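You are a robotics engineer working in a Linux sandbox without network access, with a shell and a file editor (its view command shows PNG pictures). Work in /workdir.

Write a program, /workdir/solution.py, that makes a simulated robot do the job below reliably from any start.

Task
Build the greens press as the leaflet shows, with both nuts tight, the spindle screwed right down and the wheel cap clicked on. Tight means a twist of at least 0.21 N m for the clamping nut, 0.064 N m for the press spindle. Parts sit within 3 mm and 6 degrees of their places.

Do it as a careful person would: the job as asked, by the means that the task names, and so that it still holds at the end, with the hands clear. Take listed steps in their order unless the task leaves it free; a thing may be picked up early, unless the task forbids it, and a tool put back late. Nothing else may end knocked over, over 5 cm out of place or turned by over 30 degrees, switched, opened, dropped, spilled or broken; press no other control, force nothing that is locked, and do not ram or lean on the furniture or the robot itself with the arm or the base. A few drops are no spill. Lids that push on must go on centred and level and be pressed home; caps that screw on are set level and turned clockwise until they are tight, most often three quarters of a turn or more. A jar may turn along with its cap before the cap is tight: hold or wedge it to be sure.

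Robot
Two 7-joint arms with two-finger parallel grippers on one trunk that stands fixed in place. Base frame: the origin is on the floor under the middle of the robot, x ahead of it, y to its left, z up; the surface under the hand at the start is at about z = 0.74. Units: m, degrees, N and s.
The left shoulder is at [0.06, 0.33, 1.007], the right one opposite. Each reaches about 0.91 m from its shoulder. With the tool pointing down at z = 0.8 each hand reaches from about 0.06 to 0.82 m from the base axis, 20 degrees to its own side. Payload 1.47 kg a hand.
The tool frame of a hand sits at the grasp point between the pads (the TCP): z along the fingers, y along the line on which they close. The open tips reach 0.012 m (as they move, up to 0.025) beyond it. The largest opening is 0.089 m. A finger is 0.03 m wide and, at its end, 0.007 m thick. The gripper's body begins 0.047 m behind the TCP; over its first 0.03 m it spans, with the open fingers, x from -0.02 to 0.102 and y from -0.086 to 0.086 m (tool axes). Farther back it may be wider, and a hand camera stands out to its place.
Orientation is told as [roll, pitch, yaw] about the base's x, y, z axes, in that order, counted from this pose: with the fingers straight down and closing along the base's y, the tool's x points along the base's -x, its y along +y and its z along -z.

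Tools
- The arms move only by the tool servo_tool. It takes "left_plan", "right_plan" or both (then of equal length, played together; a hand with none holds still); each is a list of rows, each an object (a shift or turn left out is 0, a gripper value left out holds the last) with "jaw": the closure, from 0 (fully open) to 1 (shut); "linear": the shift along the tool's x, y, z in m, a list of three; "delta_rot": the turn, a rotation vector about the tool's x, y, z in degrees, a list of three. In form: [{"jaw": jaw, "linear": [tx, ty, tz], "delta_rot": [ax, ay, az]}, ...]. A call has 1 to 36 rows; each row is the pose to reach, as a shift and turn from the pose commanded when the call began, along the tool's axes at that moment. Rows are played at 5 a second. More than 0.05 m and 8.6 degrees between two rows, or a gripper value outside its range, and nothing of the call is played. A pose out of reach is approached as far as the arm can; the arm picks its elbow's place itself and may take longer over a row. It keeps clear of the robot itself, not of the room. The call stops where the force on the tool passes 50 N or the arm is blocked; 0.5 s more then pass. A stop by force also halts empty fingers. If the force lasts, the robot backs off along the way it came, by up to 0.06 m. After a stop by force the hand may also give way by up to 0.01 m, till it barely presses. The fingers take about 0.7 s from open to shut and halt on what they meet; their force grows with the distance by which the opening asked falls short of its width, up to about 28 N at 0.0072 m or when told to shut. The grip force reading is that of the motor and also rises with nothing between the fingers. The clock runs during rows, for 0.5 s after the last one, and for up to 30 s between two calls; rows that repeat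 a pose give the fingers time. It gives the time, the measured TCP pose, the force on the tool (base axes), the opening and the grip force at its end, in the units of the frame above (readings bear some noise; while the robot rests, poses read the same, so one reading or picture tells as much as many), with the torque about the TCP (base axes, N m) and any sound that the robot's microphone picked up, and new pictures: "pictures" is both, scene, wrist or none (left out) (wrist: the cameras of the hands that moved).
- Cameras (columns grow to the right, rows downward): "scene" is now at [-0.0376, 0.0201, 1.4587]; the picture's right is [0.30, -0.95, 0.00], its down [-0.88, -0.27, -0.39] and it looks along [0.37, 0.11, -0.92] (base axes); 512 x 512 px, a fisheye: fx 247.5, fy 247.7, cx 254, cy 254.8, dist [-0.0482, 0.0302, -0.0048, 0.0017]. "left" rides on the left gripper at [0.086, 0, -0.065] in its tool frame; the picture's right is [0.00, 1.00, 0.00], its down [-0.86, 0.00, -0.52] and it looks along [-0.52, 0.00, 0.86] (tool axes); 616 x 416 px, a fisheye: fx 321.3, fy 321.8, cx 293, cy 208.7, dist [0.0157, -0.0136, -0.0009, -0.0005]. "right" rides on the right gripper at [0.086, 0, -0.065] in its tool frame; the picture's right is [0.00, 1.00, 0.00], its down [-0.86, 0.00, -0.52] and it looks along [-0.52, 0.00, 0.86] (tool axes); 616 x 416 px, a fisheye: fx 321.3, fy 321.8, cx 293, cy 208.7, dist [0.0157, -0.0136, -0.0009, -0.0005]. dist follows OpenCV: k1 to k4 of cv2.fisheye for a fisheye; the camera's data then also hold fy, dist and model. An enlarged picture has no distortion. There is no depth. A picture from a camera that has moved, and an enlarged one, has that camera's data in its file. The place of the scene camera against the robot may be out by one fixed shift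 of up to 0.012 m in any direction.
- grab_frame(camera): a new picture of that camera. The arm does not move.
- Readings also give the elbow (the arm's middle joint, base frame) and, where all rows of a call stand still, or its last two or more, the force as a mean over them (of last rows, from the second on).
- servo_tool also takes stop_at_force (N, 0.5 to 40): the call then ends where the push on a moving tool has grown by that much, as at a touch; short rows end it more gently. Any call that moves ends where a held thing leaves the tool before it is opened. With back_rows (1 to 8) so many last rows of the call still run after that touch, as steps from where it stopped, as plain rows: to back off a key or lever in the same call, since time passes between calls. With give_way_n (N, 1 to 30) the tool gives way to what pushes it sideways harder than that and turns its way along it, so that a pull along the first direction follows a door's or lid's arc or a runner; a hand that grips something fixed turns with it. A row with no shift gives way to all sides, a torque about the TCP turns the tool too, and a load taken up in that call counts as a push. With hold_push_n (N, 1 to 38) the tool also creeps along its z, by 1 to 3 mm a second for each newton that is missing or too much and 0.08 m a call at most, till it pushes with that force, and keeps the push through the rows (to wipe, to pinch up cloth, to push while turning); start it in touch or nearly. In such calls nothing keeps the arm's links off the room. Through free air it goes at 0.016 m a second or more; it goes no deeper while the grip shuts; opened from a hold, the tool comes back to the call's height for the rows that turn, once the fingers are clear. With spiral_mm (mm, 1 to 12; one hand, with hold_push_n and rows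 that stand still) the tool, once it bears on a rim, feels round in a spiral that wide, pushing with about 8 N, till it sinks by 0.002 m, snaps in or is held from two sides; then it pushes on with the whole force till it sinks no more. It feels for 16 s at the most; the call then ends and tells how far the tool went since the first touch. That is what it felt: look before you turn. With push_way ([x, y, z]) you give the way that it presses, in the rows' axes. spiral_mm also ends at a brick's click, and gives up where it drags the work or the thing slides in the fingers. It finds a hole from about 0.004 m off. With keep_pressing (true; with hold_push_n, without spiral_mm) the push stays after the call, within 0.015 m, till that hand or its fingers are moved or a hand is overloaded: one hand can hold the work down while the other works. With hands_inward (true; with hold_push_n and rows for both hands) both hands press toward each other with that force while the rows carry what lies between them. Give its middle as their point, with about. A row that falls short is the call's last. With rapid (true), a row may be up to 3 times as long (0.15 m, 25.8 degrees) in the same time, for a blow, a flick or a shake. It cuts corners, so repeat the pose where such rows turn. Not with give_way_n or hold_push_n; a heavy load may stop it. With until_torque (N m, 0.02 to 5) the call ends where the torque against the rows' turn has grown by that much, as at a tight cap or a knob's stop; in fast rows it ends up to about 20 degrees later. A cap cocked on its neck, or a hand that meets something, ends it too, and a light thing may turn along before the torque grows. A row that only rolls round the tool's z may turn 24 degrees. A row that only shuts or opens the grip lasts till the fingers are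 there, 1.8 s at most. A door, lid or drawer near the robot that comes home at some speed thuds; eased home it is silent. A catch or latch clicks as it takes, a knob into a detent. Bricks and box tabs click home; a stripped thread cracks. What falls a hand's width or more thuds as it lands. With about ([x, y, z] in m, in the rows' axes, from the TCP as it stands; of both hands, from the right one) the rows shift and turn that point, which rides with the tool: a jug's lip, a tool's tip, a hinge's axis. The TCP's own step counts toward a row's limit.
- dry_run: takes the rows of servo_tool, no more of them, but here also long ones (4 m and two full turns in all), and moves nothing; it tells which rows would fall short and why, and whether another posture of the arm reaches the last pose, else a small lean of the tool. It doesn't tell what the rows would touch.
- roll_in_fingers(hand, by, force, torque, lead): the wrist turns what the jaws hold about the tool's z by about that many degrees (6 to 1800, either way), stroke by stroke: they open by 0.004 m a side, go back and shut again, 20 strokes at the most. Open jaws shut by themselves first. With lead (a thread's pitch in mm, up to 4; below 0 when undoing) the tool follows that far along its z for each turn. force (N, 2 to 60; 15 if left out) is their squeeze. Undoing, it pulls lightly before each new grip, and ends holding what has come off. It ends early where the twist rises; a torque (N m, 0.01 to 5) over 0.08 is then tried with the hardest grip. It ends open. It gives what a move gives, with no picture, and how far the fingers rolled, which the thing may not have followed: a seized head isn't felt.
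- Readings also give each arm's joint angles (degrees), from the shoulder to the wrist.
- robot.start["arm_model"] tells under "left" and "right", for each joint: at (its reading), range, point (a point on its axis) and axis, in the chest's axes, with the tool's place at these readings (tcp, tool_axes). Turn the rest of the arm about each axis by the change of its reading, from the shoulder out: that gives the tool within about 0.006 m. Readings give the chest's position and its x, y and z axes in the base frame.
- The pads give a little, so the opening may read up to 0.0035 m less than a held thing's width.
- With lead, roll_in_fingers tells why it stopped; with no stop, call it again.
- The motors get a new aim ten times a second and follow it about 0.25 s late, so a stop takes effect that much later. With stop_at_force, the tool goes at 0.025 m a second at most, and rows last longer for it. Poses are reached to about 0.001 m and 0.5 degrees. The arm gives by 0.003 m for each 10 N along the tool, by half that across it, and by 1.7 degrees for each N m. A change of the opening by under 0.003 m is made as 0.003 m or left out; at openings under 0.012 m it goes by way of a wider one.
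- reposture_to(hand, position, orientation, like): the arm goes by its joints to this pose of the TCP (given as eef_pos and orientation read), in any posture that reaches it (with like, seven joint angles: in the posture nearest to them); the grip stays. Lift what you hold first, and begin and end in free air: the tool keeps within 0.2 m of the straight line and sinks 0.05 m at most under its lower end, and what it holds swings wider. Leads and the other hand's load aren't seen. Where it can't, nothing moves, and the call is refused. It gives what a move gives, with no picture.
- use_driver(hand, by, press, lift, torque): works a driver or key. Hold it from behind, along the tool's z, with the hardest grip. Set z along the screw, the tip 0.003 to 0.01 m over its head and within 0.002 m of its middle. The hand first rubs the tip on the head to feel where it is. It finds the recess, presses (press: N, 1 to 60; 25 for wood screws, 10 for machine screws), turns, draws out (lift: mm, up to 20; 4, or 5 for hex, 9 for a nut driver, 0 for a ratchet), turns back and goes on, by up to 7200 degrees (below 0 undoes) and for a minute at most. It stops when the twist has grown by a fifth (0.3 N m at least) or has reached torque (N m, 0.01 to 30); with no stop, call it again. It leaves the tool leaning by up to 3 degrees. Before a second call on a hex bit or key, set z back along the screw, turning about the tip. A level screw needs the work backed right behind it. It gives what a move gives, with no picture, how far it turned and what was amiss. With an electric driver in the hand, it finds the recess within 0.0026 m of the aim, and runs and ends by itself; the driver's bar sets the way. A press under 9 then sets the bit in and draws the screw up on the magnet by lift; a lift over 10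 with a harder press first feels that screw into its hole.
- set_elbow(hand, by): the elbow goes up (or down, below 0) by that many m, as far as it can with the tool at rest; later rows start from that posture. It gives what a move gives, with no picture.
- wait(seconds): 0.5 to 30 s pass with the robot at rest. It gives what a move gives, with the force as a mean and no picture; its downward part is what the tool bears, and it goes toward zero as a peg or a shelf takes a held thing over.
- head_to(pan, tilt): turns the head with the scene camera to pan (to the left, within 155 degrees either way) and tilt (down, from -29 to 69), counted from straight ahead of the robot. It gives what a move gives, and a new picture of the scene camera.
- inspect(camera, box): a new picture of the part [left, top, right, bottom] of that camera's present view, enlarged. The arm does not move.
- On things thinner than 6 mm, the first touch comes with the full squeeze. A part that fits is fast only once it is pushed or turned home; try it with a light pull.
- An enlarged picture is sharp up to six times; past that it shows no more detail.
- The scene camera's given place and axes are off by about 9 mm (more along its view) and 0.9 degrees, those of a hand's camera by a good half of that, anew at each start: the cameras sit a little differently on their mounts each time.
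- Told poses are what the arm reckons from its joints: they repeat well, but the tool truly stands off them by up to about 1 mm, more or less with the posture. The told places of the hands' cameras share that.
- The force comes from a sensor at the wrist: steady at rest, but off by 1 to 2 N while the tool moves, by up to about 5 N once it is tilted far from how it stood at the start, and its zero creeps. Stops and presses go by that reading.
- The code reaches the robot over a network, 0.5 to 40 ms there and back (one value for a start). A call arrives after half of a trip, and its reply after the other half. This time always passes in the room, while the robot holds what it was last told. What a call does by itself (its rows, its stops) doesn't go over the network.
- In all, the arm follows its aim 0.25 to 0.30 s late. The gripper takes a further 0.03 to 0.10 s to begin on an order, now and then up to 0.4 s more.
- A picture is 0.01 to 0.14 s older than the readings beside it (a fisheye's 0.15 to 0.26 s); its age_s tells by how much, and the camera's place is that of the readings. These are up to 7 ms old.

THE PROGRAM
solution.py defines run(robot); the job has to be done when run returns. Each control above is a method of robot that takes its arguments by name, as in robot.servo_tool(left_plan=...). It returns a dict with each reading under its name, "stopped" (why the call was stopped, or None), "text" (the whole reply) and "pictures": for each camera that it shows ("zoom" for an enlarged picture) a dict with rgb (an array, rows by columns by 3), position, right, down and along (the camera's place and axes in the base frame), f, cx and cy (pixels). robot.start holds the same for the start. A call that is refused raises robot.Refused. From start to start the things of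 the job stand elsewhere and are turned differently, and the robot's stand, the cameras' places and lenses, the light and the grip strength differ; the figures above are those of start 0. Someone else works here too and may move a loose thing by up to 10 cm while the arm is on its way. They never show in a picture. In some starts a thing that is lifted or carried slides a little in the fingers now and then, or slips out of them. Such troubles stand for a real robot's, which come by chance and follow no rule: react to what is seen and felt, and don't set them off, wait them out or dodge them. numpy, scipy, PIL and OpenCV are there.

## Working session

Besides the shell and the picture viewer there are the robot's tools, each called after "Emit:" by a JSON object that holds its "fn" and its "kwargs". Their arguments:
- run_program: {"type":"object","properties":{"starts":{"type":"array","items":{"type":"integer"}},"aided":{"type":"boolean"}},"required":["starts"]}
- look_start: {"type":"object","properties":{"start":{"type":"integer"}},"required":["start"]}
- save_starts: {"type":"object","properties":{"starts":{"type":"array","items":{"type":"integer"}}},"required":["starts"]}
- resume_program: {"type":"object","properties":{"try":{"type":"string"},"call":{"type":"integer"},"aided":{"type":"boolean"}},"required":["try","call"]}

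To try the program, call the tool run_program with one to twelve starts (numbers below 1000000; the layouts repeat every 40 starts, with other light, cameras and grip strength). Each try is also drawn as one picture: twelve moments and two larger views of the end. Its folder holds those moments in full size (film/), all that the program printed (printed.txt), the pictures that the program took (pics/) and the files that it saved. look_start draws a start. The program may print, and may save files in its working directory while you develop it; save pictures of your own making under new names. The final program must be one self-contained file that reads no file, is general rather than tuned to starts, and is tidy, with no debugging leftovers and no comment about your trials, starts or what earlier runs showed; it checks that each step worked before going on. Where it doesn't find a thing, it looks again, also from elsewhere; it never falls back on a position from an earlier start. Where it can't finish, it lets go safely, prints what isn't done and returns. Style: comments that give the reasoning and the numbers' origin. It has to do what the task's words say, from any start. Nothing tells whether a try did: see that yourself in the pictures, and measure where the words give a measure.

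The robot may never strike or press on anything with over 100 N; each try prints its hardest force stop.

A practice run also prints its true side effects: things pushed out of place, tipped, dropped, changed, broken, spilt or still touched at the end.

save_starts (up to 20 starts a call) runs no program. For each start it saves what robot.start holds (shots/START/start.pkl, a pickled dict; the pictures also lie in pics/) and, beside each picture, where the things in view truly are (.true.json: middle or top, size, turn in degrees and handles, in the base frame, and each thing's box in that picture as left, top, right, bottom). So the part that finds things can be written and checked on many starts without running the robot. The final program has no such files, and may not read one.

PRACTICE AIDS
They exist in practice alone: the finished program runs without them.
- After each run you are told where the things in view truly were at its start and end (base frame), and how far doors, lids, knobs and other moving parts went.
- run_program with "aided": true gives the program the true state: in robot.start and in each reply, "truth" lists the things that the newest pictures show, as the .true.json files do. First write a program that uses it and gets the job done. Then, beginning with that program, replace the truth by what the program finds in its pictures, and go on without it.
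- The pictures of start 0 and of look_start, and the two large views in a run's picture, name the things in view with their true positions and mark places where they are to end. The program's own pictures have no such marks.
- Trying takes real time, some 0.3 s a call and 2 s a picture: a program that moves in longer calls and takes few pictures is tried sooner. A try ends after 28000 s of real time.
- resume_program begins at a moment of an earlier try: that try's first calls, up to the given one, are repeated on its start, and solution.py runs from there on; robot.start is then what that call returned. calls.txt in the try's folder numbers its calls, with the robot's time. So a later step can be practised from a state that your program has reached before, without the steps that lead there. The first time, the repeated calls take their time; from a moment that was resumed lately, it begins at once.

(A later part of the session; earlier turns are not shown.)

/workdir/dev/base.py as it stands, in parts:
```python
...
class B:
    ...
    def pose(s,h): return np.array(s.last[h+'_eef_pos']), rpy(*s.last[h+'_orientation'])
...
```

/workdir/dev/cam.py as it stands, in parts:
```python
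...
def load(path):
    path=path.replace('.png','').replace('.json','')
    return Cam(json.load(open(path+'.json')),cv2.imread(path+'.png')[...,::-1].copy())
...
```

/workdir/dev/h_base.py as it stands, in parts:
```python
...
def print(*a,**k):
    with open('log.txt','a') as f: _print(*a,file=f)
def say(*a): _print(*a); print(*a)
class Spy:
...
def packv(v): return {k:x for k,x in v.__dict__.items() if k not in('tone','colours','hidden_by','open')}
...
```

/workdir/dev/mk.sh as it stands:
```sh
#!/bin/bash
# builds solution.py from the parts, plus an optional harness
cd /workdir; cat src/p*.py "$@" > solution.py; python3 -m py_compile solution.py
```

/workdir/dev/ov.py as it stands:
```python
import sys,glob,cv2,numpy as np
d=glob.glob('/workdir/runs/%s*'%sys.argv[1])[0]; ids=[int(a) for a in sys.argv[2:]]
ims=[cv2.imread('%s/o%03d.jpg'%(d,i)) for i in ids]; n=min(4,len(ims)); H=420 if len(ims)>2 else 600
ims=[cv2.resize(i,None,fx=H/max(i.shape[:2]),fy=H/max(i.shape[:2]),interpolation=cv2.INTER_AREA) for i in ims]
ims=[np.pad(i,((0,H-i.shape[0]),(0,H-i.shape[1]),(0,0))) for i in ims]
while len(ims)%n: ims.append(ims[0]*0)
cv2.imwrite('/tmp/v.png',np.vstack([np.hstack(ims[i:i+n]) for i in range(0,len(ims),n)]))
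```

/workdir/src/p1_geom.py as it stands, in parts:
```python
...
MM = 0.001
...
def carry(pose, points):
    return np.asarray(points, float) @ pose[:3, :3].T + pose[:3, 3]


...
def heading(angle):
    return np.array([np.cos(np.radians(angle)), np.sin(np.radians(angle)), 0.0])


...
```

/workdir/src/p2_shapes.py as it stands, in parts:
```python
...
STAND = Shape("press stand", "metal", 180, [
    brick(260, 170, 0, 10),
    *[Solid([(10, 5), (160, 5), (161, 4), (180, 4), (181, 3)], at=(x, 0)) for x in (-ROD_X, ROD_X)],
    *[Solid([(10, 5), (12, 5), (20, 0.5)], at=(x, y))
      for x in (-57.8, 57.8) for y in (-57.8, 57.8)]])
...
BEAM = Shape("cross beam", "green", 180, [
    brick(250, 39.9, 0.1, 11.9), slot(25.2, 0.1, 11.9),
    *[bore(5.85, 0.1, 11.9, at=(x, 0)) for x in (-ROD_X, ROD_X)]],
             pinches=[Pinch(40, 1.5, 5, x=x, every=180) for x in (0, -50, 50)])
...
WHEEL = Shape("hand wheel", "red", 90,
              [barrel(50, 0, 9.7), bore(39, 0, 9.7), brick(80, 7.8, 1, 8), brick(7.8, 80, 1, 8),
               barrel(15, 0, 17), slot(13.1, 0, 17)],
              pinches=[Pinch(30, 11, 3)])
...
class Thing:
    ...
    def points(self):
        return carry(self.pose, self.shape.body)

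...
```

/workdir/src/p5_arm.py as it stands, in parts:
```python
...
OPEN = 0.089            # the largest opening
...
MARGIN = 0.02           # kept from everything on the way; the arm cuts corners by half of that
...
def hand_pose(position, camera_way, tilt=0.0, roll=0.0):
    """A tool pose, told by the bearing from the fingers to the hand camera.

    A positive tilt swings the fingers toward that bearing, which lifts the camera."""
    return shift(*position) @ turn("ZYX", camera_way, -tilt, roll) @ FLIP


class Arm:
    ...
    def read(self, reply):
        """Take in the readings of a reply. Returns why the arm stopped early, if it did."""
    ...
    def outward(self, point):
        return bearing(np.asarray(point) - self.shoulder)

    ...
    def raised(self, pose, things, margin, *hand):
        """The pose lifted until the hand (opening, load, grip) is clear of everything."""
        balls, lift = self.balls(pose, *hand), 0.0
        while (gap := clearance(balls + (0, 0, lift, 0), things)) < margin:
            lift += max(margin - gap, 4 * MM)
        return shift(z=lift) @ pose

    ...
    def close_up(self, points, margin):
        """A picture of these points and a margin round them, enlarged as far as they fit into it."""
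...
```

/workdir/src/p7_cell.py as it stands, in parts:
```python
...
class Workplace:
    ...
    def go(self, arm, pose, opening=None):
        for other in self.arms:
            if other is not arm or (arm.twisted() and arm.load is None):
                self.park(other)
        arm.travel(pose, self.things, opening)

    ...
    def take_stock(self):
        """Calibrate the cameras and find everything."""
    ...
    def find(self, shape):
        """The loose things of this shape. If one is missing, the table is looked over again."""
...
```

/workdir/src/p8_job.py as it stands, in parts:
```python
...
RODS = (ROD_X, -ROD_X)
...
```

```bash
cd /workdir; ls runs | tail -5; cat runs/033_start83/log.txt | cut -c1-250 | grep -v "set_e" | head -330
```

```text
032_start73
033_start81
033_start82
033_start83
033_start86
  cal hand wheel [ 0.0012 -0.0009  0.0012  0.6391 -0.4974 -0.1574] [5.1 0.4 0.0|0.0 0.0 -0.1] 0.78
  cal hand wheel [-0.0003  0.0041  0.0037 -0.2423  0.3829  0.1988] [-6.6 -2.4 0.0|0.0 0.0 0.2] 0.86
  found cross beam (array([0.426, 0.156, 0.74 ]), 0, 86) 0.88 0.83
  found cross beam (array([0.33 , 0.167, 0.74 ]), 0, 94) 0.83
  found hand wheel (array([ 0.441, -0.089,  0.74 ]), 0, 50) 0.73
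  found press stand (array([0.569, 0.139, 0.74 ]), 0, 96) 0.80 0.39 0.33
  found drip dish (array([0.572, 0.394, 0.74 ]), 0, 0) 0.70 0.17
  found press plate (array([ 0.614, -0.088,  0.74 ]), 0, 0) 0.90 0.25 0.23
  found strainer cup (array([0.399, 0.403, 0.74 ]), 0, 0) 0.45 0.13 0.09
  found cross trivet (array([0.523, 0.57 , 0.74 ]), 0, 30) 0.78 0.13 0.13
  found leaflet (array([0.747, 0.136, 0.74 ]), 0, -7) 0.64
  found long sleeve (array([0.707, 0.426, 0.748]), 0, 0) 0.68 0.65 0.19
  found long sleeve (array([0.707, 0.482, 0.748]), 0, 0) 0.68 0.19
  found spindle block (array([ 0.628, -0.269,  0.74 ]), 0, 0) 0.86
  found square bush (array([ 0.736, -0.134,  0.74 ]), 0, 16) 0.63 0.15 0.11
  found clamping nut (array([ 0.484, -0.212,  0.74 ]), 0, -5) 0.90 0.81
  found clamping nut (array([ 0.443, -0.277,  0.74 ]), 0, -12) 0.81
  found thick washer (array([ 0.355, -0.295,  0.74 ]), 0, 0) 0.75 0.61
  found thick washer (array([ 0.415, -0.209,  0.74 ]), 0, 0) 0.61
  found wheel cap (array([ 0.336, -0.044,  0.74 ]), 0, 0) 0.75 0.22 0.10
  found short spacer (array([ 0.356, -0.223,  0.74 ]), 0, 0) 0.77 0.72 0.00
  found short spacer (array([ 0.534, -0.191,  0.74 ]), 0, 0) 0.72 0.00 0.00
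  found press spindle (array([ 0.612, -0.318,  0.747]), 80, -176) 0.60 0.28 0.25
  cal hand wheel [-0.0014 -0.0011 -0.001  -0.3606  0.5075 -0.2287] [-1.9 -2.3 0.0|0.0 0.0 0.3] 0.8
  cal hand wheel [-0.0006 -0.0003  0.0004 -0.0662  0.0064 -0.0859] [1.1 0.8 0.0|0.0 0.0 -0.3] 0.94
STATE s call 62
=== step 0 drip dish t157 call 62
  o1 locate_stand stand [-0.7 -2.3 0.0|0.0 0.0 0.0] 0.85
  o2 locate_stand stand [-0.3 -3.3 0.0|0.0 0.0 0.0] 0.68
  stand [0.5682 0.1358] 96.28
 move drip dish left [0.572 0.394 0.74 ] [15. -0. -0.] [-54.  -0.  -0.] roomy last 0.2s call 68
  o3 sight dish [0.1 -0.1 0.0|0.0 0.0 -0.0] 0.85
  o4 take dish [1.1 1.1 0.0|-0.0 -0.0 -0.0] 0.64
  o5 feel_load dish [-0.4 -1.0 0.0|0.0 -0.0 0.0] 0.68
    SLID [-0.1 0.1 -1.2|0.4 0.3 -0.0] 0.60 w4.0
  o7 let_go dish [-0.4 -0.7 0.0|-0.0 0.0 -0.0] 0.59
  off [-0.3 -0.4 0.0|0.0 0.0 -165.0]
STATE 0 call 83
=== step 1 cross trivet t185 call 83
 move cross trivet left [0.523 0.57  0.74 ] [30. -0. -0.] [-39.  -0.  -0.] roomy last 0.0s call 83
  o8 sight trivet [-0.3 0.6 0.0|0.0 0.0 0.3] 0.69
  o9 take trivet [-0.2 0.0 0.0|0.0 -0.0 0.2] 0.71
  o10 feel_load trivet [-0.6 0.4 0.0|-0.0 0.0 0.1] 0.70
  o11 let_go trivet [-1.1 -0.7 0.0|-0.0 0.0 -0.4] 0.71
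  off [-1.0 -1.0 0.0|-0.0 0.0 179.6]
STATE 1 call 98
=== step 2 strainer cup t208 call 98
 move strainer cup left [0.399 0.403 0.74 ] [30. -0. -0.] [-54.  -0.  -0.] roomy last 0.2s call 98
  o12 sight cup [0.1 0.0 0.0|0.0 0.0 0.0] 0.61
  o13 take cup [1.9 2.1 0.0|0.0 0.0 -0.0] 0.66
  o14 feel_load cup [0.9 -0.4 0.0|-0.0 -0.0 0.0] 0.60
    SLID [-0.2 0.2 -0.2|0.6 0.4 0.0] 0.86 w4.4
  o16 let_go cup [-0.1 -0.5 0.0|-0.0 0.0 -0.0] 0.66
  off [0.2 -0.6 0.0|-0.0 -0.0 180.0]
STATE 2 call 114
=== step 3 press plate t232 call 114
 move press plate left [ 0.614 -0.088  0.74 ] [-30.  10.  -0.] [-24.  10.  -0.] roomy last 0.1s call 114
  o17 sight plate [-3.1 -2.2 0.0|0.0 0.0 0.0] 0.85
  o18 take plate [1.0 -0.8 0.0|-0.0 -0.0 0.0] 0.90
  o19 feel_load plate [0.1 -0.2 0.0|-0.0 0.0 0.1] 0.86
   #125 servo l {'stop_at_force': 5} z102.9 F [-0.1, -0.1, -0.2] w 0.0235 stopped in row 29 (left hand): FORCE;  
  o20 let_go plate [-0.9 0.2 0.0|-0.0 -0.0 -0.0] 0.83
 move press plate left [0.567 0.136 0.77 ] [-24.  -0.  -0.] [-24.  -0.  -0.] roomy last 0.1s call 129
  o21 sight plate [0.5 0.2 0.0|-0.0 -0.0 -0.0] 0.80
  o22 take plate [-0.2 0.3 0.0|0.0 0.0 0.0] 0.83
  o23 feel_load plate [0.3 -0.4 0.0|-0.0 -0.0 0.0] 0.82
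  o24 let_go plate [-0.2 -0.5 0.0|0.0 0.0 -0.0] 0.79
  off [0.4 0.1 0.0|0.0 -0.0 -90.0]
STATE 3 call 144
=== step 4 long sleeve t273 call 144
 move long sleeve left [0.707 0.426 0.748] [-15.  30.  -0.] [21. 30. -0.] roomy last 0.5s call 144
  o25 sight sleeve [-0.6 -1.7 0.0|0.0 0.0 0.0] 0.77
  o26 take sleeve [0.5 -0.2 0.0|-0.0 0.0 -0.0] 0.94
  o27 feel_load sleeve [-0.0 0.1 0.0|-0.0 -0.0 -0.2] 0.83
  o28 aim_at stand [-1.8 -0.8 0.0|0.0 0.0 0.0] 0.69
   #155 servo l {'stop_at_force': 5} z285.6 F [-0.3, -0.2, 0.3] w 0.0211 stopped in row 9 (left hand): FORCE;  
   #157 servo l {'stop_at_force': 10} z285.6 F [-0.4, -0.1, 0.1] w 0.0211 stopped in row 4 (left hand): FORCE;  
   #158 servo l {'hold_push_n': 8, 'spiral_mm': 4} z205.1 F [0.5, -0.3, -0.6] w 0.0211 the left tool went since the first touch: [0.0016, 0.005, -0.0803] 
  o29 let_go sleeve [-0.8 -0.7 0.0|-0.0 0.0 0.0] 0.74
  off [0.1 2.3 0.0|0.0 0.0 -60.0]
STATE 4 call 164
=== step 5 long sleeve t320 call 164
 move long sleeve left [0.707 0.482 0.748] [30. 30. -0.] [-54.  30.  -0.] roomy last 0.4s call 164
  o30 sight sleeve [-1.1 -0.6 0.0|0.0 0.0 0.0] 0.81
  o31 take sleeve [0.8 -0.3 0.0|-0.0 -0.0 0.0] 0.69
  o32 feel_load sleeve [0.7 0.0 0.0|-0.0 0.0 0.0] 0.75
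  o33 aim_at stand [-1.7 0.8 0.0|0.0 0.0 0.0] 0.61
   #175 servo l {'stop_at_force': 5} z265.7 F [0.4, 0.5, 0.0] w 0.0211 stopped in row 18 (left hand): FORCE;  
  o34 let_go sleeve [0.8 -0.1 0.0|-0.0 0.0 -0.0] 0.67
  off [0.3 0.5 0.0|-0.0 -0.0 180.0]
STATE 5 call 182
=== step 6 cross beam t361 call 182
  o35 locate_stand stand [-0.6 0.4 0.0|0.0 0.0 0.0] 0.88
  o36 locate_stand stand [0.3 -0.2 0.0|0.0 0.0 0.0] 0.86
  stand [0.568  0.1359] 96.50
 move cross beam left [0.426 0.156 0.74 ] [-94.  -0.  -0.] [-83.  -0.  -0.] roomy last 0.0s call 186
  o37 sight beam [-1.3 -1.6 0.0|0.0 0.0 0.6] 0.96
  o38 take beam [1.0 -1.3 0.0|-0.0 0.0 0.1] 0.90
  o39 feel_load beam [-0.1 -0.2 0.0|-0.0 0.0 -0.0] 0.87
  o40 feel_load beam [-0.6 0.3 0.0|-0.0 -0.0 -0.0] 0.89
  o41 let_go beam [0.1 -0.1 0.0|0.0 0.0 0.4] 0.95
  off [0.3 -0.4 0.0|0.0 0.0 0.4]
STATE 6 call 202
=== step 7 short spacer t387 call 202
 move short spacer left [ 0.534 -0.191  0.74 ] [-45.  10.  -0.] [-8. 10. -0.] roomy last 0.1s call 202
  o42 sight spacer [-2.1 -2.5 0.0|0.0 0.0 0.0] 0.97
  o43 take spacer [0.4 0.0 0.0|0.0 -0.0 -0.0] 0.98
  o44 feel_load spacer [0.1 -0.5 0.0|0.0 -0.0 -0.0] 0.97
  o45 aim_at stand [-0.1 1.9 0.0|0.0 0.0 0.0] 0.67
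  o46 let_go spacer [-0.1 -0.2 0.0|0.0 0.0 0.0] 0.87
  off [0.3 2.1 0.0|0.0 -0.0 -60.0]
STATE 7 call 217
=== step 8 short spacer t411 call 217
 move short spacer left [ 0.356 -0.223  0.74 ] [-60.  -0.  -0.] [-23.  -0.  -0.] roomy last 0.1s call 217
  o47 sight spacer [0.6 -2.4 0.0|0.0 0.0 -0.0] 1.00
  o48 take spacer [0.5 -0.1 0.0|0.0 -0.0 -0.0] 0.96
  o49 feel_load spacer [0.1 -0.2 0.0|0.0 0.0 0.0] 0.90
  o50 aim_at stand [1.1 1.5 0.0|0.0 0.0 0.0] 0.85
  o51 let_go spacer [0.0 -0.1 0.0|-0.0 0.0 -0.0] 0.86
  off [1.5 1.3 0.0|-0.0 -0.0 -60.0]
STATE 8 call 232
=== step 9 square bush t437 call 232
 move square bush right [ 0.736 -0.134  0.74 ] [16. 10. -0.] [90. 10. -0.] tight stage [0.4175 0.1275] 0.3s call 232
  o52 sight bush [-0.8 -3.4 0.0|0.0 0.0 -0.1] 0.82
  o53 take bush [-0.3 -0.2 0.0|0.0 -0.0 -0.2] 0.78
  o54 feel_load bush [-0.3 -0.3 0.0|0.0 -0.0 -0.0] 0.84
  o55 let_go bush [0.4 0.4 0.0|-0.0 0.0 0.0] 0.74
 move square bush left [0.418 0.128 0.74 ] [-90.  -0.  -0.] [ 7. -0. -0.] roomy last 0.0s call 250
  o56 sight bush [-0.6 -2.9 0.0|-0.0 0.0 0.3] 0.76
  o57 take bush [0.3 -0.5 0.0|-0.0 0.0 0.1] 0.72
  o58 feel_load bush [-0.7 -0.2 0.0|0.0 0.0 0.0] 0.93
  o59 aim_at beam [0.3 0.9 0.0|0.0 0.0 0.0] 0.86
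   #263 servo l {'stop_at_force': 5} z165.2 F [0.7, -0.1, -2.2] w 0.0361 stopped in row 12 (left hand): FORCE;  
   #265 servo l {'stop_at_force': 10} z164.1 F [0.3, 0.6, -3.4] w 0.0361 stopped in row 4 (left hand): FORCE;  
   #266 servo l {'hold_push_n': 8, 'spiral_mm': 4} z160.5 F [12.7, 6.1, 3.2] w 0.0361 the left tool went since the first touch: [-0.0032, 0.0001, -0.0034] 
  o60 let_go bush [-1.8 0.1 0.0|0.0 0.0 0.2] 0.94
  off [-0.9 1.7 0.0|0.0 0.0 90.2]
   #273 servo l {'stop_at_force': 5} z174.3 F [0.2, -0.3, 0.1] w 0.0 stopped in row 10 (left hand): FORCE;  
   #274 servo l {'hold_push_n': 38} z172.3 F [-11.7, 5.8, 36.1] w 0.0  
   #275 servo l {'hold_push_n': 38} z172.3 F [-12.4, 6.0, 38.1] w 0.0  
   #277 servo l {'stop_at_force': 5} z172.5 F [0.3, -0.1, 0.4] w 0.0 stopped in row 5 (left hand): FORCE;  
  top square bush 0.7 (seat 122.0)
STATE 9 call 278
=== step 10 cross beam t579 call 278
  o61 locate_stand stand [-0.2 0.9 0.0|0.0 0.0 0.0] 0.89
  o62 locate_stand stand [0.6 0.9 0.0|0.0 0.0 0.0] 0.84
  stand [0.5682 0.1368] 96.72
 move cross beam left [0.33  0.167 0.74 ] [-86.  -0.  -0.] [-83.  -0.  -0.] roomy last 0.0s call 282
  o63 sight beam [-0.7 -3.8 0.0|0.0 0.0 0.3] 0.95
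  o64 take beam [0.3 0.0 0.0|0.0 0.0 0.1] 0.89
  o65 feel_load beam [0.2 0.3 0.0|0.0 -0.0 -0.1] 0.87
  o66 feel_load beam [0.4 0.3 0.0|-0.0 -0.0 -0.1] 0.96
  o67 let_go beam [0.7 0.6 0.0|0.0 0.0 0.1] 0.94
  off [0.6 0.2 0.0|0.0 0.0 0.1]
STATE 10 call 299
=== step 11 thick washer t605 call 299
 move thick washer left [ 0.415 -0.209  0.74 ] [-60.  -0.  -0.] [-8. -0. -0.] roomy last 0.1s call 299
  o68 sight washer [-1.8 -2.3 0.0|0.0 0.0 -0.0] 0.86
  o69 take washer [0.2 -0.3 0.0|0.0 0.0 -0.0] 0.80
  o70 feel_load washer [0.3 -0.0 0.0|-0.0 0.0 0.0] 0.75
  o71 aim_at stand [1.2 0.7 0.0|0.0 0.0 0.0] 0.84
  o72 let_go washer [-0.3 0.1 0.0|0.0 -0.0 -0.0] 0.90
  off [1.5 0.8 0.0|0.0 0.0 -45.0]
STATE 11 call 314
=== step 12 thick washer t630 call 314
 move thick washer left [ 0.355 -0.295  0.74 ] [-60.  10.  -0.] [-23.  10.  -0.] roomy last 0.1s call 314
  o73 sight washer [-0.9 -3.1 0.0|0.0 0.0 0.0] 0.86
  o74 take washer [0.3 0.1 0.0|-0.0 -0.0 -0.0] 0.83
  o75 feel_load washer [-0.3 -0.3 0.0|-0.0 0.0 0.0] 0.85
  o76 aim_at stand [0.1 0.2 0.0|0.0 0.0 0.0] 0.93
  o77 let_go washer [-0.3 0.1 0.0|-0.0 -0.0 -0.0] 0.87
  off [0.0 -0.2 0.0|0.0 -0.0 -60.0]
STATE 12 call 330
=== step 13 clamping nut t654 call 330
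 move clamping nut left [ 0.484 -0.212  0.74 ] [-65.  10.  -0.] [-23.  10.  -0.] roomy last 0.0s call 330
  o78 sight nut [-2.1 -2.8 0.0|0.0 0.0 -0.4] 0.93
  o79 take nut [0.1 -0.1 0.0|-0.0 0.0 0.3] 0.88
  o80 feel_load nut [0.1 -0.0 0.0|-0.0 -0.0 0.2] 0.87
  o81 aim_at stand [-0.1 1.1 0.0|0.0 0.0 0.0] 1.00
  o82 let_go nut [0.4 -0.2 0.0|0.0 0.0 3.5] 0.99
  off [1.1 0.8 0.0|0.0 -0.0 -56.5]
  o83 screw_down nut [0.1 0.3 0.0|0.0 0.0 0.1] 0.92
   #351 roll_ l {'by': 1800, 'force': 15, 'torque': 0.3, 'lead': 1.25} z198.3 F [0.2, -0.1, -0.1] w 0.0475 fingers rolled: 1050.0 | strokes: 7 
   #354 roll_ l {'by': 1800, 'force': 15, 'torque': 0.3, 'lead': 1.25} z196.3 F [0.2, 0.3, -0.2] w 0.0475 fingers rolled: 1060.0 | strokes: 7 
   #357 roll_ l {'by': 1800, 'force': 15, 'torque': 0.3, 'lead': 1.25} z196.9 F [0.2, -0.3, 0.0] w 0.048 fingers rolled: 85.0 | strokes: 3 | stopped: the twist at the wrist rose to the torque asked for 
   #361 servo l {'stop_at_force': 5} z209.6 F [0.2, 0.5, 0.5] w 0.0 stopped in row 16 (left hand): FORCE;  
  top clamping nut -0.9 (seat 169.7)
STATE 13 call 362
=== step 14 clamping nut t910 call 362
 move clamping nut left [ 0.443 -0.277  0.74 ] [-72.  10.  -0.] [-23.  10.  -0.] roomy last 0.0s call 362
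  o84 sight nut [-3.4 -3.5 0.0|0.0 0.0 -5.7] 0.97
  o85 take nut [0.5 0.2 0.0|-0.0 0.0 -0.2] 0.88
  o86 feel_load nut [0.0 -0.5 0.0|-0.0 0.0 0.0] 0.91
  o87 aim_at stand [-0.7 0.6 0.0|0.0 0.0 0.0] 0.93
   #373 servo l {'stop_at_force': 5} z205.9 F [1.0, -0.3, 0.3] w 0.0308 stopped in row 12 (left hand): FORCE;  
  o88 let_go nut [-0.4 -0.4 0.0|-0.0 -0.0 -2.2] 0.99
  off [0.2 0.7 0.0|0.0 -0.0 -62.2]
  o89 screw_down nut [1.3 0.1 0.0|0.0 0.0 0.4] 0.85
   #382 roll_ l {'by': 1800, 'force': 15, 'torque': 0.3, 'lead': 1.25} z201.1 F [0.5, 0.3, -0.1] w 0.0464 fingers rolled: 1070.0 | strokes: 7 
   #385 roll_ l {'by': 1800, 'force': 15, 'torque': 0.3, 'lead': 1.25} z199.1 F [0.4, -0.1, -0.4] w 0.048 fingers rolled: 948.0 | strokes: 8 | stopped: the twist at the wrist rose to the torque asked for 
  top clamping nut -2.6 (seat 171.9)
  o90 screw_down nut [1.2 1.4 0.0|0.0 0.0 -27.0] 0.95
   #395 roll_ l {'by': 1800, 'force': 15, 'torque': 0.3, 'lead': 1.25} z195.0 F [0.0, -0.3, -0.5] w 0.0449 fingers rolled: 1.0 | strokes: 2 | stopped: the twist at the wrist rose to the torque asked for 
   #399 servo l {'stop_at_force': 5} z209.4 F [0.7, -0.2, 0.2] w 0.0 stopped in row 15 (left hand): FORCE;  
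  top clamping nut 0.6 (seat 168.0)
STATE 14 call 400
=== step 15 press spindle t1162 call 400
 move press spindle right [ 0.612 -0.318  0.747] [ 4. 30. -0.] [195. -50.  -0.] roomy stage [0.3925 0.145 ] 2.8s call 400
  o91 sight spindle [0.2 -5.3 0.0|0.0 0.0 -3.0] 0.72
  o92 take spindle [0.1 -0.1 0.0|0.0 0.0 0.1] 0.68
  o93 feel_load spindle [9.9 2.9 0.0|-0.0 -0.0 0.0] 0.68
    SLID [-0.7 -0.2 0.4|-0.3 1.0 0.0] 0.71 w30.8
   #413 servo r {'stop_at_force': 5} z80.2 F [0.8, 0.0, -0.8] w 0.0308 stopped in row 8 (right hand): FORCE;  
  o95 let_go spindle [4.3 1.2 0.0|-0.0 0.0 -0.0] 0.69
 move press spindle left [0.397 0.147 0.74 ] [-30.  -0.  -0.] [-23.  -0.  -0.] roomy last 0.1s call 417
  o96 sight spindle [-3.5 -1.9 0.0|-0.0 0.0 -0.0] 0.87
  o97 take spindle [0.4 -0.0 0.0|0.0 -0.0 0.0] 0.63
  o98 feel_load spindle [-0.9 -0.1 0.0|-0.0 0.0 -0.0] 0.63
    SLID [-0.5 0.2 0.8|0.3 0.6 -0.0] 0.60 w31.9
  o100 aim_at bush [0.4 -0.0 0.0|0.0 0.0 0.0] 0.77
   #430 servo l {'stop_at_force': 5} z199.3 F [0.7, -0.4, -1.7] w 0.0319 stopped in row 23 (left hand): FORCE;  
  o101 let_go spindle [-0.1 0.4 0.0|0.0 0.0 -0.0] 0.86
  off [1.2 0.5 0.0|-0.0 0.0 -75.0]
  o102 screw_down spindle [-0.0 -0.2 0.0|0.0 0.0 -0.0] 0.87
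   #439 roll_ l {'by': 1800, 'force': 15, 'torque': 0.1, 'lead': 1.5} z194.8 F [0.2, 0.4, 0.2] w 0.048 fingers rolled: 1060.0 | strokes: 7 
   #442 roll_ l {'by': 1800, 'force': 15, 'torque': 0.1, 'lead': 1.5} z190.4 F [0.4, 0.4, -0.1] w 0.0473 fingers rolled: 1060.0 | strokes: 7 
   #445 roll_ l {'by': 1800, 'force': 15, 'torque': 0.1, 'lead': 1.5} z190.0 F [0.2, 0.1, -0.2] w 0.048 fingers rolled: 20.0 | strokes: 2 | stopped: the twist at the wrist rose to the torque asked for 
   #449 servo l {'stop_at_force': 5} z229.2 F [-0.1, 0.1, 0.7] w 0.0 stopped in row 14 (left hand): FORCE;  
  top press spindle -0.6 (seat 112.0)
  o104 square z109.3 yaw 96.1 0.70
STATE 15 call 454
=== step 16 hand wheel t1469 call 454
 move hand wheel left [ 0.44 -0.09  0.74] [-55.  -0.  -0.] [-9. -0. -0.] roomy last 0.1s call 454
  o105 sight wheel [-1.6 -2.2 0.0|0.0 0.0 -0.0] 0.92
TROUBLE the fingers shut to 23 mm on the hand wheel
Mishap: the fingers shut to 23 mm on the hand wheel.
=== step 16 hand wheel t1478 call 463
 move hand wheel left [ 0.439 -0.093  0.74 ] [-55.  -0.  -0.] [-9. -0. -0.] roomy last 0.1s call 463
  o106 sight wheel [-1.4 0.9 0.0|0.0 0.0 -3.7] 0.78
TROUBLE the fingers shut to 23 mm on the hand wheel
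Mishap: the fingers shut to 23 mm on the hand wheel.
=== step 16 hand wheel t1485 call 472
 move hand wheel left [ 0.437 -0.092  0.74 ] [-58.  -0.  -0.] [-9. -0. -0.] roomy last 0.1s call 472
  o107 sight wheel [0.8 0.3 0.0|0.0 0.0 -4.0] 0.78
TROUBLE the fingers shut to 23 mm on the hand wheel
Mishap: the fingers shut to 23 mm on the hand wheel.
=== step 16 hand wheel t1491 call 481
 move hand wheel left [ 0.438 -0.091  0.74 ] [-62.  -0.  -0.] [-9. -0. -0.] roomy last 0.1s call 481
  o108 sight wheel [1.1 0.9 0.0|0.0 0.0 -3.3] 0.79
TROUBLE the fingers shut to 23 mm on the hand wheel
Mishap: the fingers shut to 23 mm on the hand wheel.
=== step 16 hand wheel t1498 call 490
 move hand wheel left [ 0.439 -0.09   0.74 ] [-66.  -0.  -0.] [-9. -0. -0.] roomy last 0.1s call 490
  o109 sight wheel [0.6 -0.1 0.0|0.0 0.0 -3.8] 0.80
TROUBLE the fingers shut to 23 mm on the hand wheel
Mishap: the fingers shut to 23 mm on the hand wheel.
=== step 16 hand wheel t1505 call 499
 move hand wheel left [ 0.44  -0.091  0.74 ] [-70.  -0.  -0.] [-9. -0. -0.] roomy last 0.1s call 499
  o110 sight wheel [-0.0 1.0 0.0|0.0 0.0 -3.5] 0.78
TROUBLE the fingers shut to 23 mm on the hand wheel
Mishap: the fingers shut to 23 mm on the hand wheel.
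TROUBLE it went wrong too often
Not done: hand wheel, wheel cap.
calls 509 t1514 jmax [ 85.  62.  48. 161. 102. 110. 158.]
```

```bash
cd /workdir; python3 dev/ov.py 033_start83 105 106 103 104 1 2 28 45
```

```text
(no output)
```

View /tmp/v.png

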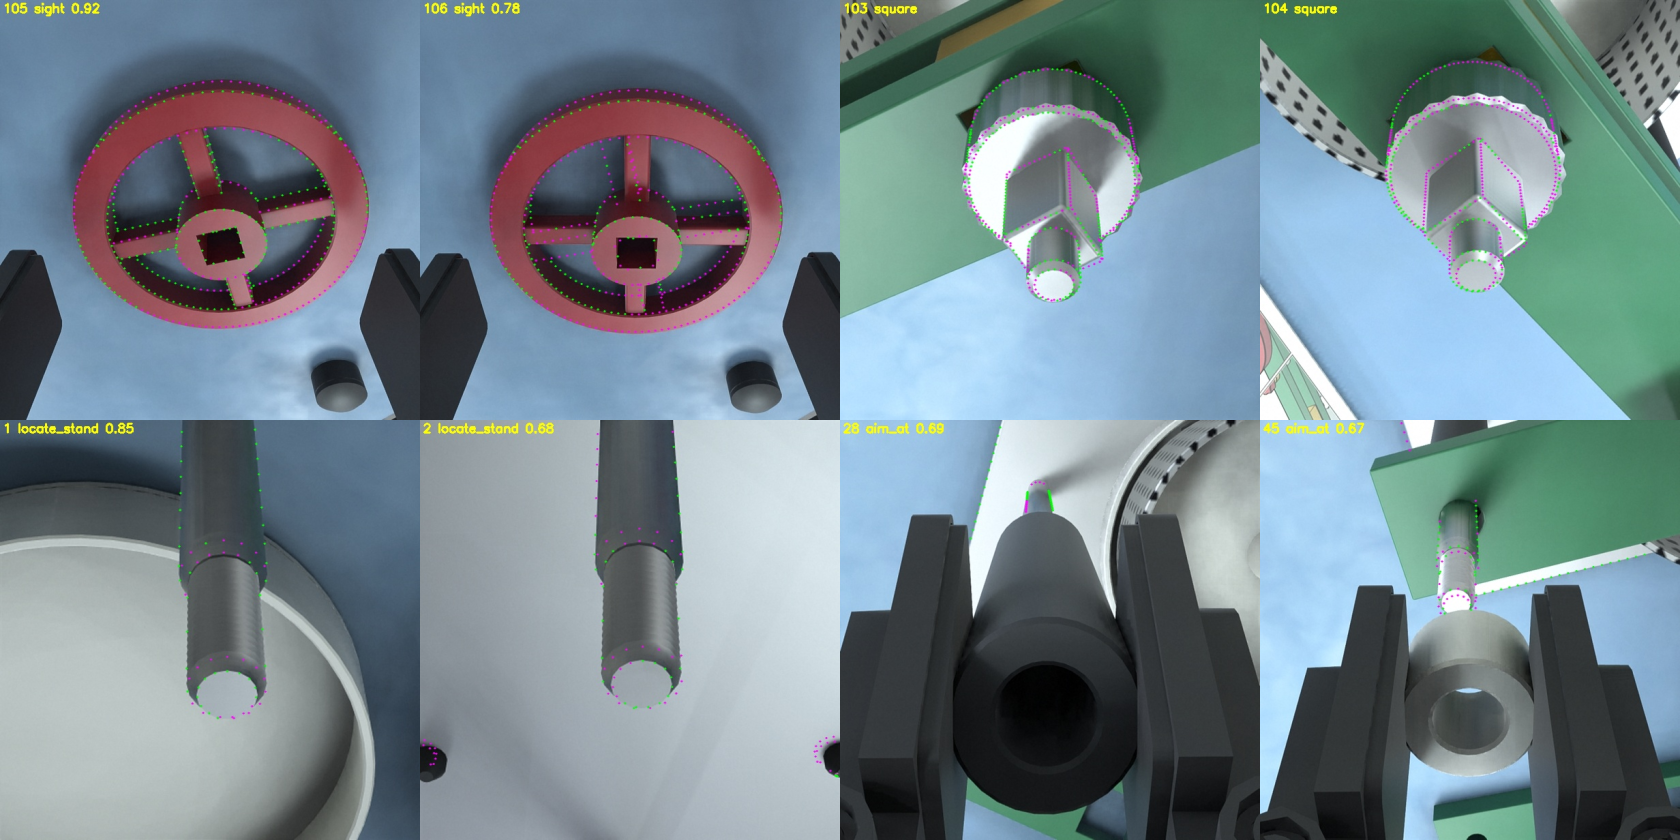

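```bash
cd /workdir; for s in 81 82 86; do echo "##### $s"; grep -E "cal |  stand|off |top |found (cross tr|short|leaf|press spi|spindle)|move|TROUBLE|aim_at" runs/033_start$s/log.txt | cut -c1-170 | uniq | head -75; done; ls runs/033_start83/pics | head -60 | tr '\n' ' '
```

```text
##### 81
  cal hand wheel [-0.0041  0.0039 -0.0026  0.1956  0.5449 -0.2227] [-3.5 1.1 0.0|0.0 0.0 1.2] 0.66
  cal hand wheel [ 0.0029 -0.0003 -0.0011  0.015  -0.3673  0.3299] [-0.7 -2.3 0.0|0.0 0.0 -0.4] 0.72
  found cross trivet (array([0.608, 0.671, 0.74 ]), 0, 41) 0.60
  found leaflet (array([0.853, 0.224, 0.74 ]), 0, 0) 0.88
  found spindle block (array([ 0.725, -0.167,  0.74 ]), 0, 1) 0.83
  found short spacer (array([ 0.498, -0.122,  0.74 ]), 0, 0) 0.71 0.67 0.29
  found short spacer (array([ 0.52 , -0.063,  0.74 ]), 0, 0) 0.67 0.29 0.11
  found press spindle (array([ 0.903, -0.127,  0.747]), 80, -163) 0.67 0.23 0.21
  cal hand wheel [-0.0034  0.0001  0.0009  0.0982  0.683   0.0291] [0.3 -1.7 0.0|0.0 0.0 0.5] 0.95
  cal hand wheel [ 0.0027 -0.0007  0.0019 -0.0868 -0.1708 -0.1605] [-1.7 0.9 0.0|0.0 0.0 0.3] 0.71
  stand [0.6523 0.2309] 92.85
 move drip dish left [0.697 0.486 0.74 ] [15. -0. -0.] [-57.  -0.  -0.] roomy last 0.2s call 65
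  off [-0.6 -0.1 0.0|0.0 0.0 -165.0]
TROUBLE no hand can take the cross trivet to its place
TROUBLE it went wrong too often
##### 82
  cal hand wheel [-0.0069  0.0012  0.0056  0.2346  0.4206 -0.585 ] [-1.8 -0.8 0.0|0.0 0.0 0.6] 0.67
  cal hand wheel [-0.0038  0.0036  0.0036  0.3016  0.2051  0.3866] [-2.9 6.8 0.0|0.0 0.0 0.1] 0.75
  found cross trivet (array([0.554, 0.616, 0.74 ]), 0, 86) 0.71 0.11
  found leaflet (array([0.814, 0.172, 0.74 ]), 0, 4) 0.89
  found spindle block (array([ 0.676, -0.27 ,  0.74 ]), 0, 0) 0.85
  found short spacer (array([ 0.467, -0.231,  0.74 ]), 0, 0) 0.75 0.45 0.31
  found short spacer (array([ 0.826, -0.299,  0.74 ]), 0, 0) 0.45 0.31 0.26
  found press spindle (array([ 0.816, -0.3  ,  0.74 ]), 0, 0) 0.40 0.39 0.25
  cal hand wheel [ 0.0006  0.0009 -0.0005  0.322   0.1817 -0.1549] [-0.1 3.2 0.0|0.0 0.0 0.8] 0.73
  cal hand wheel [-0.001  -0.0017  0.0014 -0.2288  0.169  -0.1185] [-0.9 1.3 0.0|0.0 0.0 -0.3] 0.96
  stand [0.6257 0.1451] 89.02
 move drip dish left [0.664 0.406 0.74 ] [ 0. -0. -0.] [-61.  -0.  -0.] roomy last 0.2s call 69
  off [0.7 0.0 0.0|0.0 -0.0 -150.0]
 move cross trivet left [0.554 0.616 0.74 ] [-4. -0. -0.] [-46.  -0.  -0.] roomy last 0.0s call 85
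 move cross trivet left [0.627 0.145 0.754] [-46.  -0.  -0.] [-46.  -0.  -0.] roomy last 0.0s call 100
  off [0.4 -0.4 0.0|-0.0 0.0 -90.2]
 move strainer cup left [0.431 0.39  0.74 ] [15. -0. -0.] [-61.  -0.  -0.] roomy last 0.2s call 115
 move strainer cup left [0.629 0.147 0.766] [-61.  -0.  -0.] [-61.  -0.  -0.] roomy last 0.2s call 130
  off [0.6 0.2 0.0|0.0 0.0 -165.0]
 move press plate left [ 0.675 -0.068  0.74 ] [-30.  20.  -0.] [-16.  20.  -0.] roomy last 0.1s call 145
 move press plate left [0.626 0.144 0.77 ] [-16.  -0.  -0.] [-16.  -0.  -0.] roomy last 0.1s call 160
  off [0.4 -0.5 0.0|-0.0 0.0 -75.0]
 move long sleeve left [0.749 0.543 0.748] [30. 30. -0.] [29. 30. -0.] roomy last 0.2s call 175
  o37 aim_at stand [2.2 -1.9 0.0|0.0 0.0 0.0] 0.47
  off [1.3 -1.2 -0.0|0.0 -0.0 -90.0]
 move long sleeve left [0.723 0.59  0.748] [30. 30. -0.] [-1. 30. -0.] roomy last 0.2s call 196
  o42 aim_at stand [0.8 -3.0 0.0|0.0 0.0 0.0] 0.52
  off [-0.2 -1.9 -0.0|0.0 -0.0 -120.0]
  stand [0.6259 0.1455] 88.72
 move cross beam left [0.457 0.159 0.74 ] [-100.   -0.   -0.] [-91.  -0.  -0.] roomy last 0.0s call 221
  off [0.0 -0.3 0.0|0.0 0.0 0.2]
 move short spacer left [ 0.467 -0.231  0.74 ] [-60.  10.  -0.] [-1. 10. -0.] roomy last 0.1s call 237
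  o54 aim_at stand [2.4 -0.3 0.0|0.0 0.0 0.0] 0.63
  off [-0.3 -0.4 -0.0|-0.0 0.0 -30.0]
TROUBLE no hand can take the short spacer to its place
TROUBLE it went wrong too often
##### 86
  cal hand wheel [ 0.0016 -0.0049 -0.0088  0.6014  0.0997 -0.1225] [9.1 -1.8 0.0|0.0 0.0 0.2] 0.76
  cal hand wheel [ 0.0002  0.0054  0.0004  0.0966  0.5531 -0.3006] [-5.1 -3.0 0.0|0.0 0.0 -0.3] 0.64
  found cross trivet (array([0.627, 0.606, 0.74 ]), 0, 48) 0.80 0.15
  found leaflet (array([0.851, 0.041, 0.74 ]), 0, 10) 0.92
  found spindle block (array([ 0.715, -0.206,  0.74 ]), 0, 71) 0.63
  found short spacer (array([ 0.437, -0.296,  0.74 ]), 0, 0) 0.70 0.68 0.08
  found short spacer (array([ 0.634, -0.286,  0.74 ]), 0, 0) 0.68 0.08 0.06
  found press spindle (array([ 0.715, -0.205,  0.74 ]), 0, 0) 0.74 0.31 0.27
  cal hand wheel [-0.     -0.0037  0.0016 -0.4748 -0.0039  0.2061] [-2.6 -1.3 0.0|0.0 0.0 -0.3] 0.93
  cal hand wheel [-0.0005 -0.003   0.0006 -0.4746  0.1061  0.0843] [-0.3 1.5 0.0|0.0 0.0 -0.1] 0.79
  stand [0.6822 0.1525] 89.06
 move drip dish left [0.683 0.382 0.74 ] [30. -0. -0.] [-76.  -0.  -0.] roomy last 0.2s call 65
  off [0.8 -0.3 0.0|0.0 0.0 165.0]
 move cross trivet left [0.627 0.606 0.74 ] [48. -0. -0.] [-46.  -0.  -0.] roomy last 0.0s call 81
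 move cross trivet left [0.683 0.155 0.754] [-47.   0.  -0.] [-46.  -0.  -0.] roomy last 0.0s call 96
 move cross trivet left [0.682 0.15  0.754] [-45.  -0.  -0.] [-46.  -0.  -0.] roomy last 0.0s call 113
  off [-1.6 -0.3 0.0|0.0 -0.0 -179.7]
 move strainer cup left [0.486 0.389 0.74 ] [-0. -0. -0.] [-91.  -0.  -0.] roomy last 0.2s call 128
TROUBLE the strainer cup isn't where it was
 move strainer cup left [0.547 0.405 0.74 ] [ 0. -0. -0.] [-91.  -0.  -0.] roomy last 0.2s call 150
 move strainer cup left [0.683 0.149 0.766] [-91.  -0.  -0.] [-91.  -0.  -0.] roomy last 0.2s call 165
 move strainer cup left [0.682 0.149 0.766] [-91.  -0.  -0.] [-91.  -0.  -0.] roomy last 0.2s call 180
  off [1.7 -0.8 0.0|0.0 -0.0 180.0]
 move press plate left [ 0.702 -0.076  0.74 ] [-30.  20.  -0.] [-16.  20.  -0.] roomy last 0.1s call 195
  off [0.1 0.1 0.0|-0.0 -0.0 -75.0]
 move long sleeve left [0.841 0.494 0.748] [15. 30. -0.] [-31.  30.  -0.] roomy last 0.1s call 210
  o42 aim_at stand [1.6 0.2 0.0|0.0 0.0 0.0] 0.74
  off [2.3 1.2 -0.0|0.0 -0.0 -135.0]
 move long sleeve left [0.831 0.549 0.748] [15. 30. -0.] [-46.  30.  -0.] roomy last 0.1s call 226
  o47 aim_at stand [-0.1 -0.2 0.0|0.0 0.0 0.0] 0.68
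  off [-0.3 0.8 -0.0|0.0 0.0 -150.0]
  stand [0.6825 0.1531] 88.67
 move cross beam left [0.555 0.17  0.74 ] [-92.  -0.  -0.] [-91.  -0.   0.] roomy last 0.1s call 248
  off [0.2 0.6 0.0|0.0 0.0 0.2]
 move short spacer right [ 0.634 -0.286  0.74 ] [-0. -0. -0.] [30. -0. -0.] roomy stage [ 0.4525 -0.0975] 0.6s call 264
 move short spacer left [ 0.452 -0.098  0.74 ] [-45.  -0.  -0.] [-1. -0. -0.] roomy last 0.1s call 281
  o63 aim_at stand [0.2 0.4 0.0|0.0 0.0 0.0] 0.82
  off [0.1 0.5 -0.0|-0.0 -0.0 -15.0]
 move short spacer left [ 0.437 -0.296  0.74 ] [-60.  20.  -0.] [-31.  20.  -0.] roomy last 0.1s call 298
  o68 aim_at stand [1.0 0.2 0.0|0.0 0.0 0.0] 0.86
  off [1.2 0.1 -0.0|0.0 -0.0 -60.0]
 move square bush right [ 0.809 -0.3    0.74 ] [19. 30. -0.] [ 0. 30. -0.] roomy stage [ 0.4525 -0.0975] 0.3s call 314
 move square bush left [ 0.452 -0.097  0.74 ] [-90.  -0.  -0.] [-1. -0. -0.] roomy last 0.0s call 333
  o78 aim_at beam [0.6 1.0 0.0|0.0 0.0 0.0] 0.85
  off [-0.6 0.5 -0.0|-0.0 0.0 0.8]
  top square bush 0.8 (seat 122.0)
  stand [0.6823 0.1527] 88.72
 move cross beam left [0.436 0.161 0.74 ] [-91.  -0.  -0.] [-91.  -0.  -0.] roomy last 0.0s call 369
  off [-0.0 0.3 0.0|0.0 0.0 0.0]
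 move thick washer left [ 0.494 -0.206  0.74 ] [-45.  10.  -0.] [-1. 10. -0.] roomy last 0.1s call 385
  o90 aim_at stand [1.0 2.1 0.0|0.0 0.0 0.0] 0.90
  off [0.5 1.6 -0.0|0.0 -0.0 -45.0]
 move thick washer left [ 0.431 -0.228  0.74 ] [-60.  10.  -0.] [-31.  10.  -0.] roomy last 0.1s call 400
  o95 aim_at stand [1.2 0.7 0.0|0.0 0.0 0.0] 0.87
  off [1.0 0.8 -0.0|-0.0 -0.0 -60.0]
 move clamping nut left [ 0.569 -0.204  0.74 ] [-56.  20.  -0.] [-31.  20.  -0.] roomy last 0.0s call 416
  o100 aim_at stand [3.2 -3.2 0.0|0.0 0.0 0.0] 0.75
  off [0.9 0.9 -0.0|0.0 -0.0 -53.6]
  top clamping nut -0.8 (seat 169.9)
 move clamping nut left [ 0.573 -0.272  0.74 ] [-77.  30.  -0.] [-31.  30.  -0.] roomy last 0.0s call 451
  o106 aim_at stand [1.9 0.0 0.0|0.0 0.0 0.0] 1.00
  off [0.8 0.7 -0.0|0.0 -0.0 -1.1]
TROUBLE the right hand finds no way
  off [0.8 0.7 -0.0|0.0 -0.0 -1.1]
TROUBLE the right hand finds no way
  off [0.8 0.7 -0.0|0.0 -0.0 -1.1]
TROUBLE the right hand finds no way
  off [0.8 0.7 -0.0|0.0 -0.0 -1.1]
TROUBLE the right hand finds no way
  off [0.8 0.7 -0.0|0.0 -0.0 -1.1]
TROUBLE the right hand finds no way
  off [0.8 0.7 -0.0|0.0 -0.0 -1.1]
TROUBLE the right hand finds no way
TROUBLE it went wrong too often
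000_left.json 000_left.png 000_right.json 000_right.png 000_scene.json 000_scene.png 008_right.json 008_right.png 011_right.json 011_right.png 014_zoom.json 014_zoom.png 016_zoom.json 016_zoom.png 019_zoom.json 019_zoom.png 021_zoom.json 021_zoom.png 026_left.json 026_left.png 030_left.json 030_left.png 034_left.json 034_left.png 036_left.json 036_left.png 040_zoom.json 040_zoom.png 043_zoom.json 043_zoom.png 046_zoom.json 046_zoom.png 049_zoom.json 049_zoom.png 053_zoom.json 053_zoom.png 056_zoom.json 056_zoom.png 058_zoom.json 058_zoom.png 060_zoom.json 060_zoom.png 068_zoom.json 068_zoom.png 070_zoom.json 070_zoom.png 074_zoom.json 074_zoom.png 077_zoom.json 077_zoom.png 082_zoom.json 082_zoom.png 085_zoom.json 085_zoom.png 087_zoom.json 087_zoom.png 092_zoom.json 092_zoom.png 095_left.json 095_left.png 
```

```bash
cd /workdir; for i in 036_left 053_zoom 056_zoom 058_zoom 060_zoom; do python3 -c "
import json;d=json.load(open('runs/033_start83/pics/$i.json'));print({k:v for k,v in d.items()})"; done; head -70 runs/033_start83/calls.txt | cut -c1-150 | sed -n '50,66p'
```

```text
{'position': [0.4924, 0.1789, 1.1737], 'right': [-0.0005, -1.0, -0.0039], 'down': [-0.9925, -0.0, 0.1227], 'along': [-0.1227, 0.0039, -0.9925], 'f': 321.3, 'cx': 293.0, 'cy': 208.7, 'fy': 321.8, 'dist': [0.0157, -0.0136, -0.0009, -0.0005], 'model': 'fisheye', 'age_s': 0.241}
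{'position': [0.3615, -0.122, 0.9157], 'right': [-0.3802, 0.9249, -0.0004], 'down': [0.7939, 0.3266, 0.5129], 'along': [0.4745, 0.1947, -0.8584], 'f': 919.2, 'cx': 307.8, 'cy': 435.8, 'age_s': 0.223}
{'position': [0.4399, -0.2063, 0.9161], 'right': [-0.7403, -0.6722, 0.0008], 'down': [-0.5766, 0.6357, 0.5133], 'along': [-0.3456, 0.3795, -0.8582], 'f': 853.7, 'cx': 717.7, 'cy': 439.8, 'age_s': 0.233}
{'position': [0.5588, -0.0992, 0.9632], 'right': [-0.7414, -0.671, 0.0009], 'down': [-0.5753, 0.6364, 0.5138], 'along': [-0.3454, 0.3804, -0.858], 'f': 1090.8, 'cx': -95.7, 'cy': 564.4, 'age_s': 0.22}
{'position': [0.4807, -0.0132, 0.9157], 'right': [0.8852, -0.4652, -0.0023], 'down': [-0.3972, -0.7584, 0.5168], 'along': [-0.2421, -0.4566, -0.8561], 'f': 914.9, 'cx': 314.6, 'cy': 450.1, 'age_s': 0.241}
50 130.4 s servo_tool
51 132.2 s set_elbow
52 136.8 s servo_tool
53 137.7 s servo_tool
54 137.8 s inspect
55 141.8 s servo_tool
56 141.8 s inspect
57 143.8 s servo_tool
58 144.7 s set_elbow
59 144.7 s inspect
60 148.7 s servo_tool
61 149.6 s set_elbow
62 149.6 s inspect
63 155.4 s servo_tool
64 157.0 s servo_tool
65 161.3 s servo_tool
66 161.4 s inspect
```

```bash
cd /workdir; cat > dev/h_c2.py <<'EOF'
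def run(robot):
    robot=Spy(robot); out=[]
    try:
        w=Workplace(robot); w.take_stock(); arm=w.arms[1]
        def shot(tag,thing,pts,margin):
            a=arm.close_up(pts,margin); p=arm.pose.copy(); arm.read(robot.wait(seconds=.5)); b=arm.close_up(pts,margin)
            out.append((tag,thing.shape.name,thing.pose,packv(a),packv(b),p,arm.pose.copy(),arm.joints))
        for sh in (WHEEL,BEAM):
            t=w.find(sh)[0]; m=t.pose[:3,3]
            for h,way,aside in [(.2,0,0),(.11,-110,0),(.11,0,-.07),(.11,0,.07),(.11,110,0),(.055,110,0),(.055,55,0),(.055,0,0),(.055,-55,0),(.055,-110,0)]:
                way+=arm.outward(m); w.go(arm,arm.raised(hand_pose(m+aside*heading(way+90)+(0,0,h),way),w.things,MARGIN,OPEN),OPEN)
                shot((h,way,aside),t,t.points(),6*MM)
        t=w.find(STAND)[0]
        for x in RODS:
            rod=carry(t.pose,[(x*MM,0,z*MM) for z in (155,181,215)])
            for way in (-110,-55,0,55,110):
                w.go(arm,arm.raised(hand_pose(rod[2],arm.outward(rod[2])+way),w.things,MARGIN,OPEN),OPEN); shot((x,way),t,rod[:2],12*MM)
    except Exception: say(traceback.format_exc())
    pickle.dump((out,arm.fix,arm.mount),open('cal.pkl','wb'))
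EOF
dev/mk.sh dev/h_base.py dev/h_c2.py
```

```text
(no output)
```

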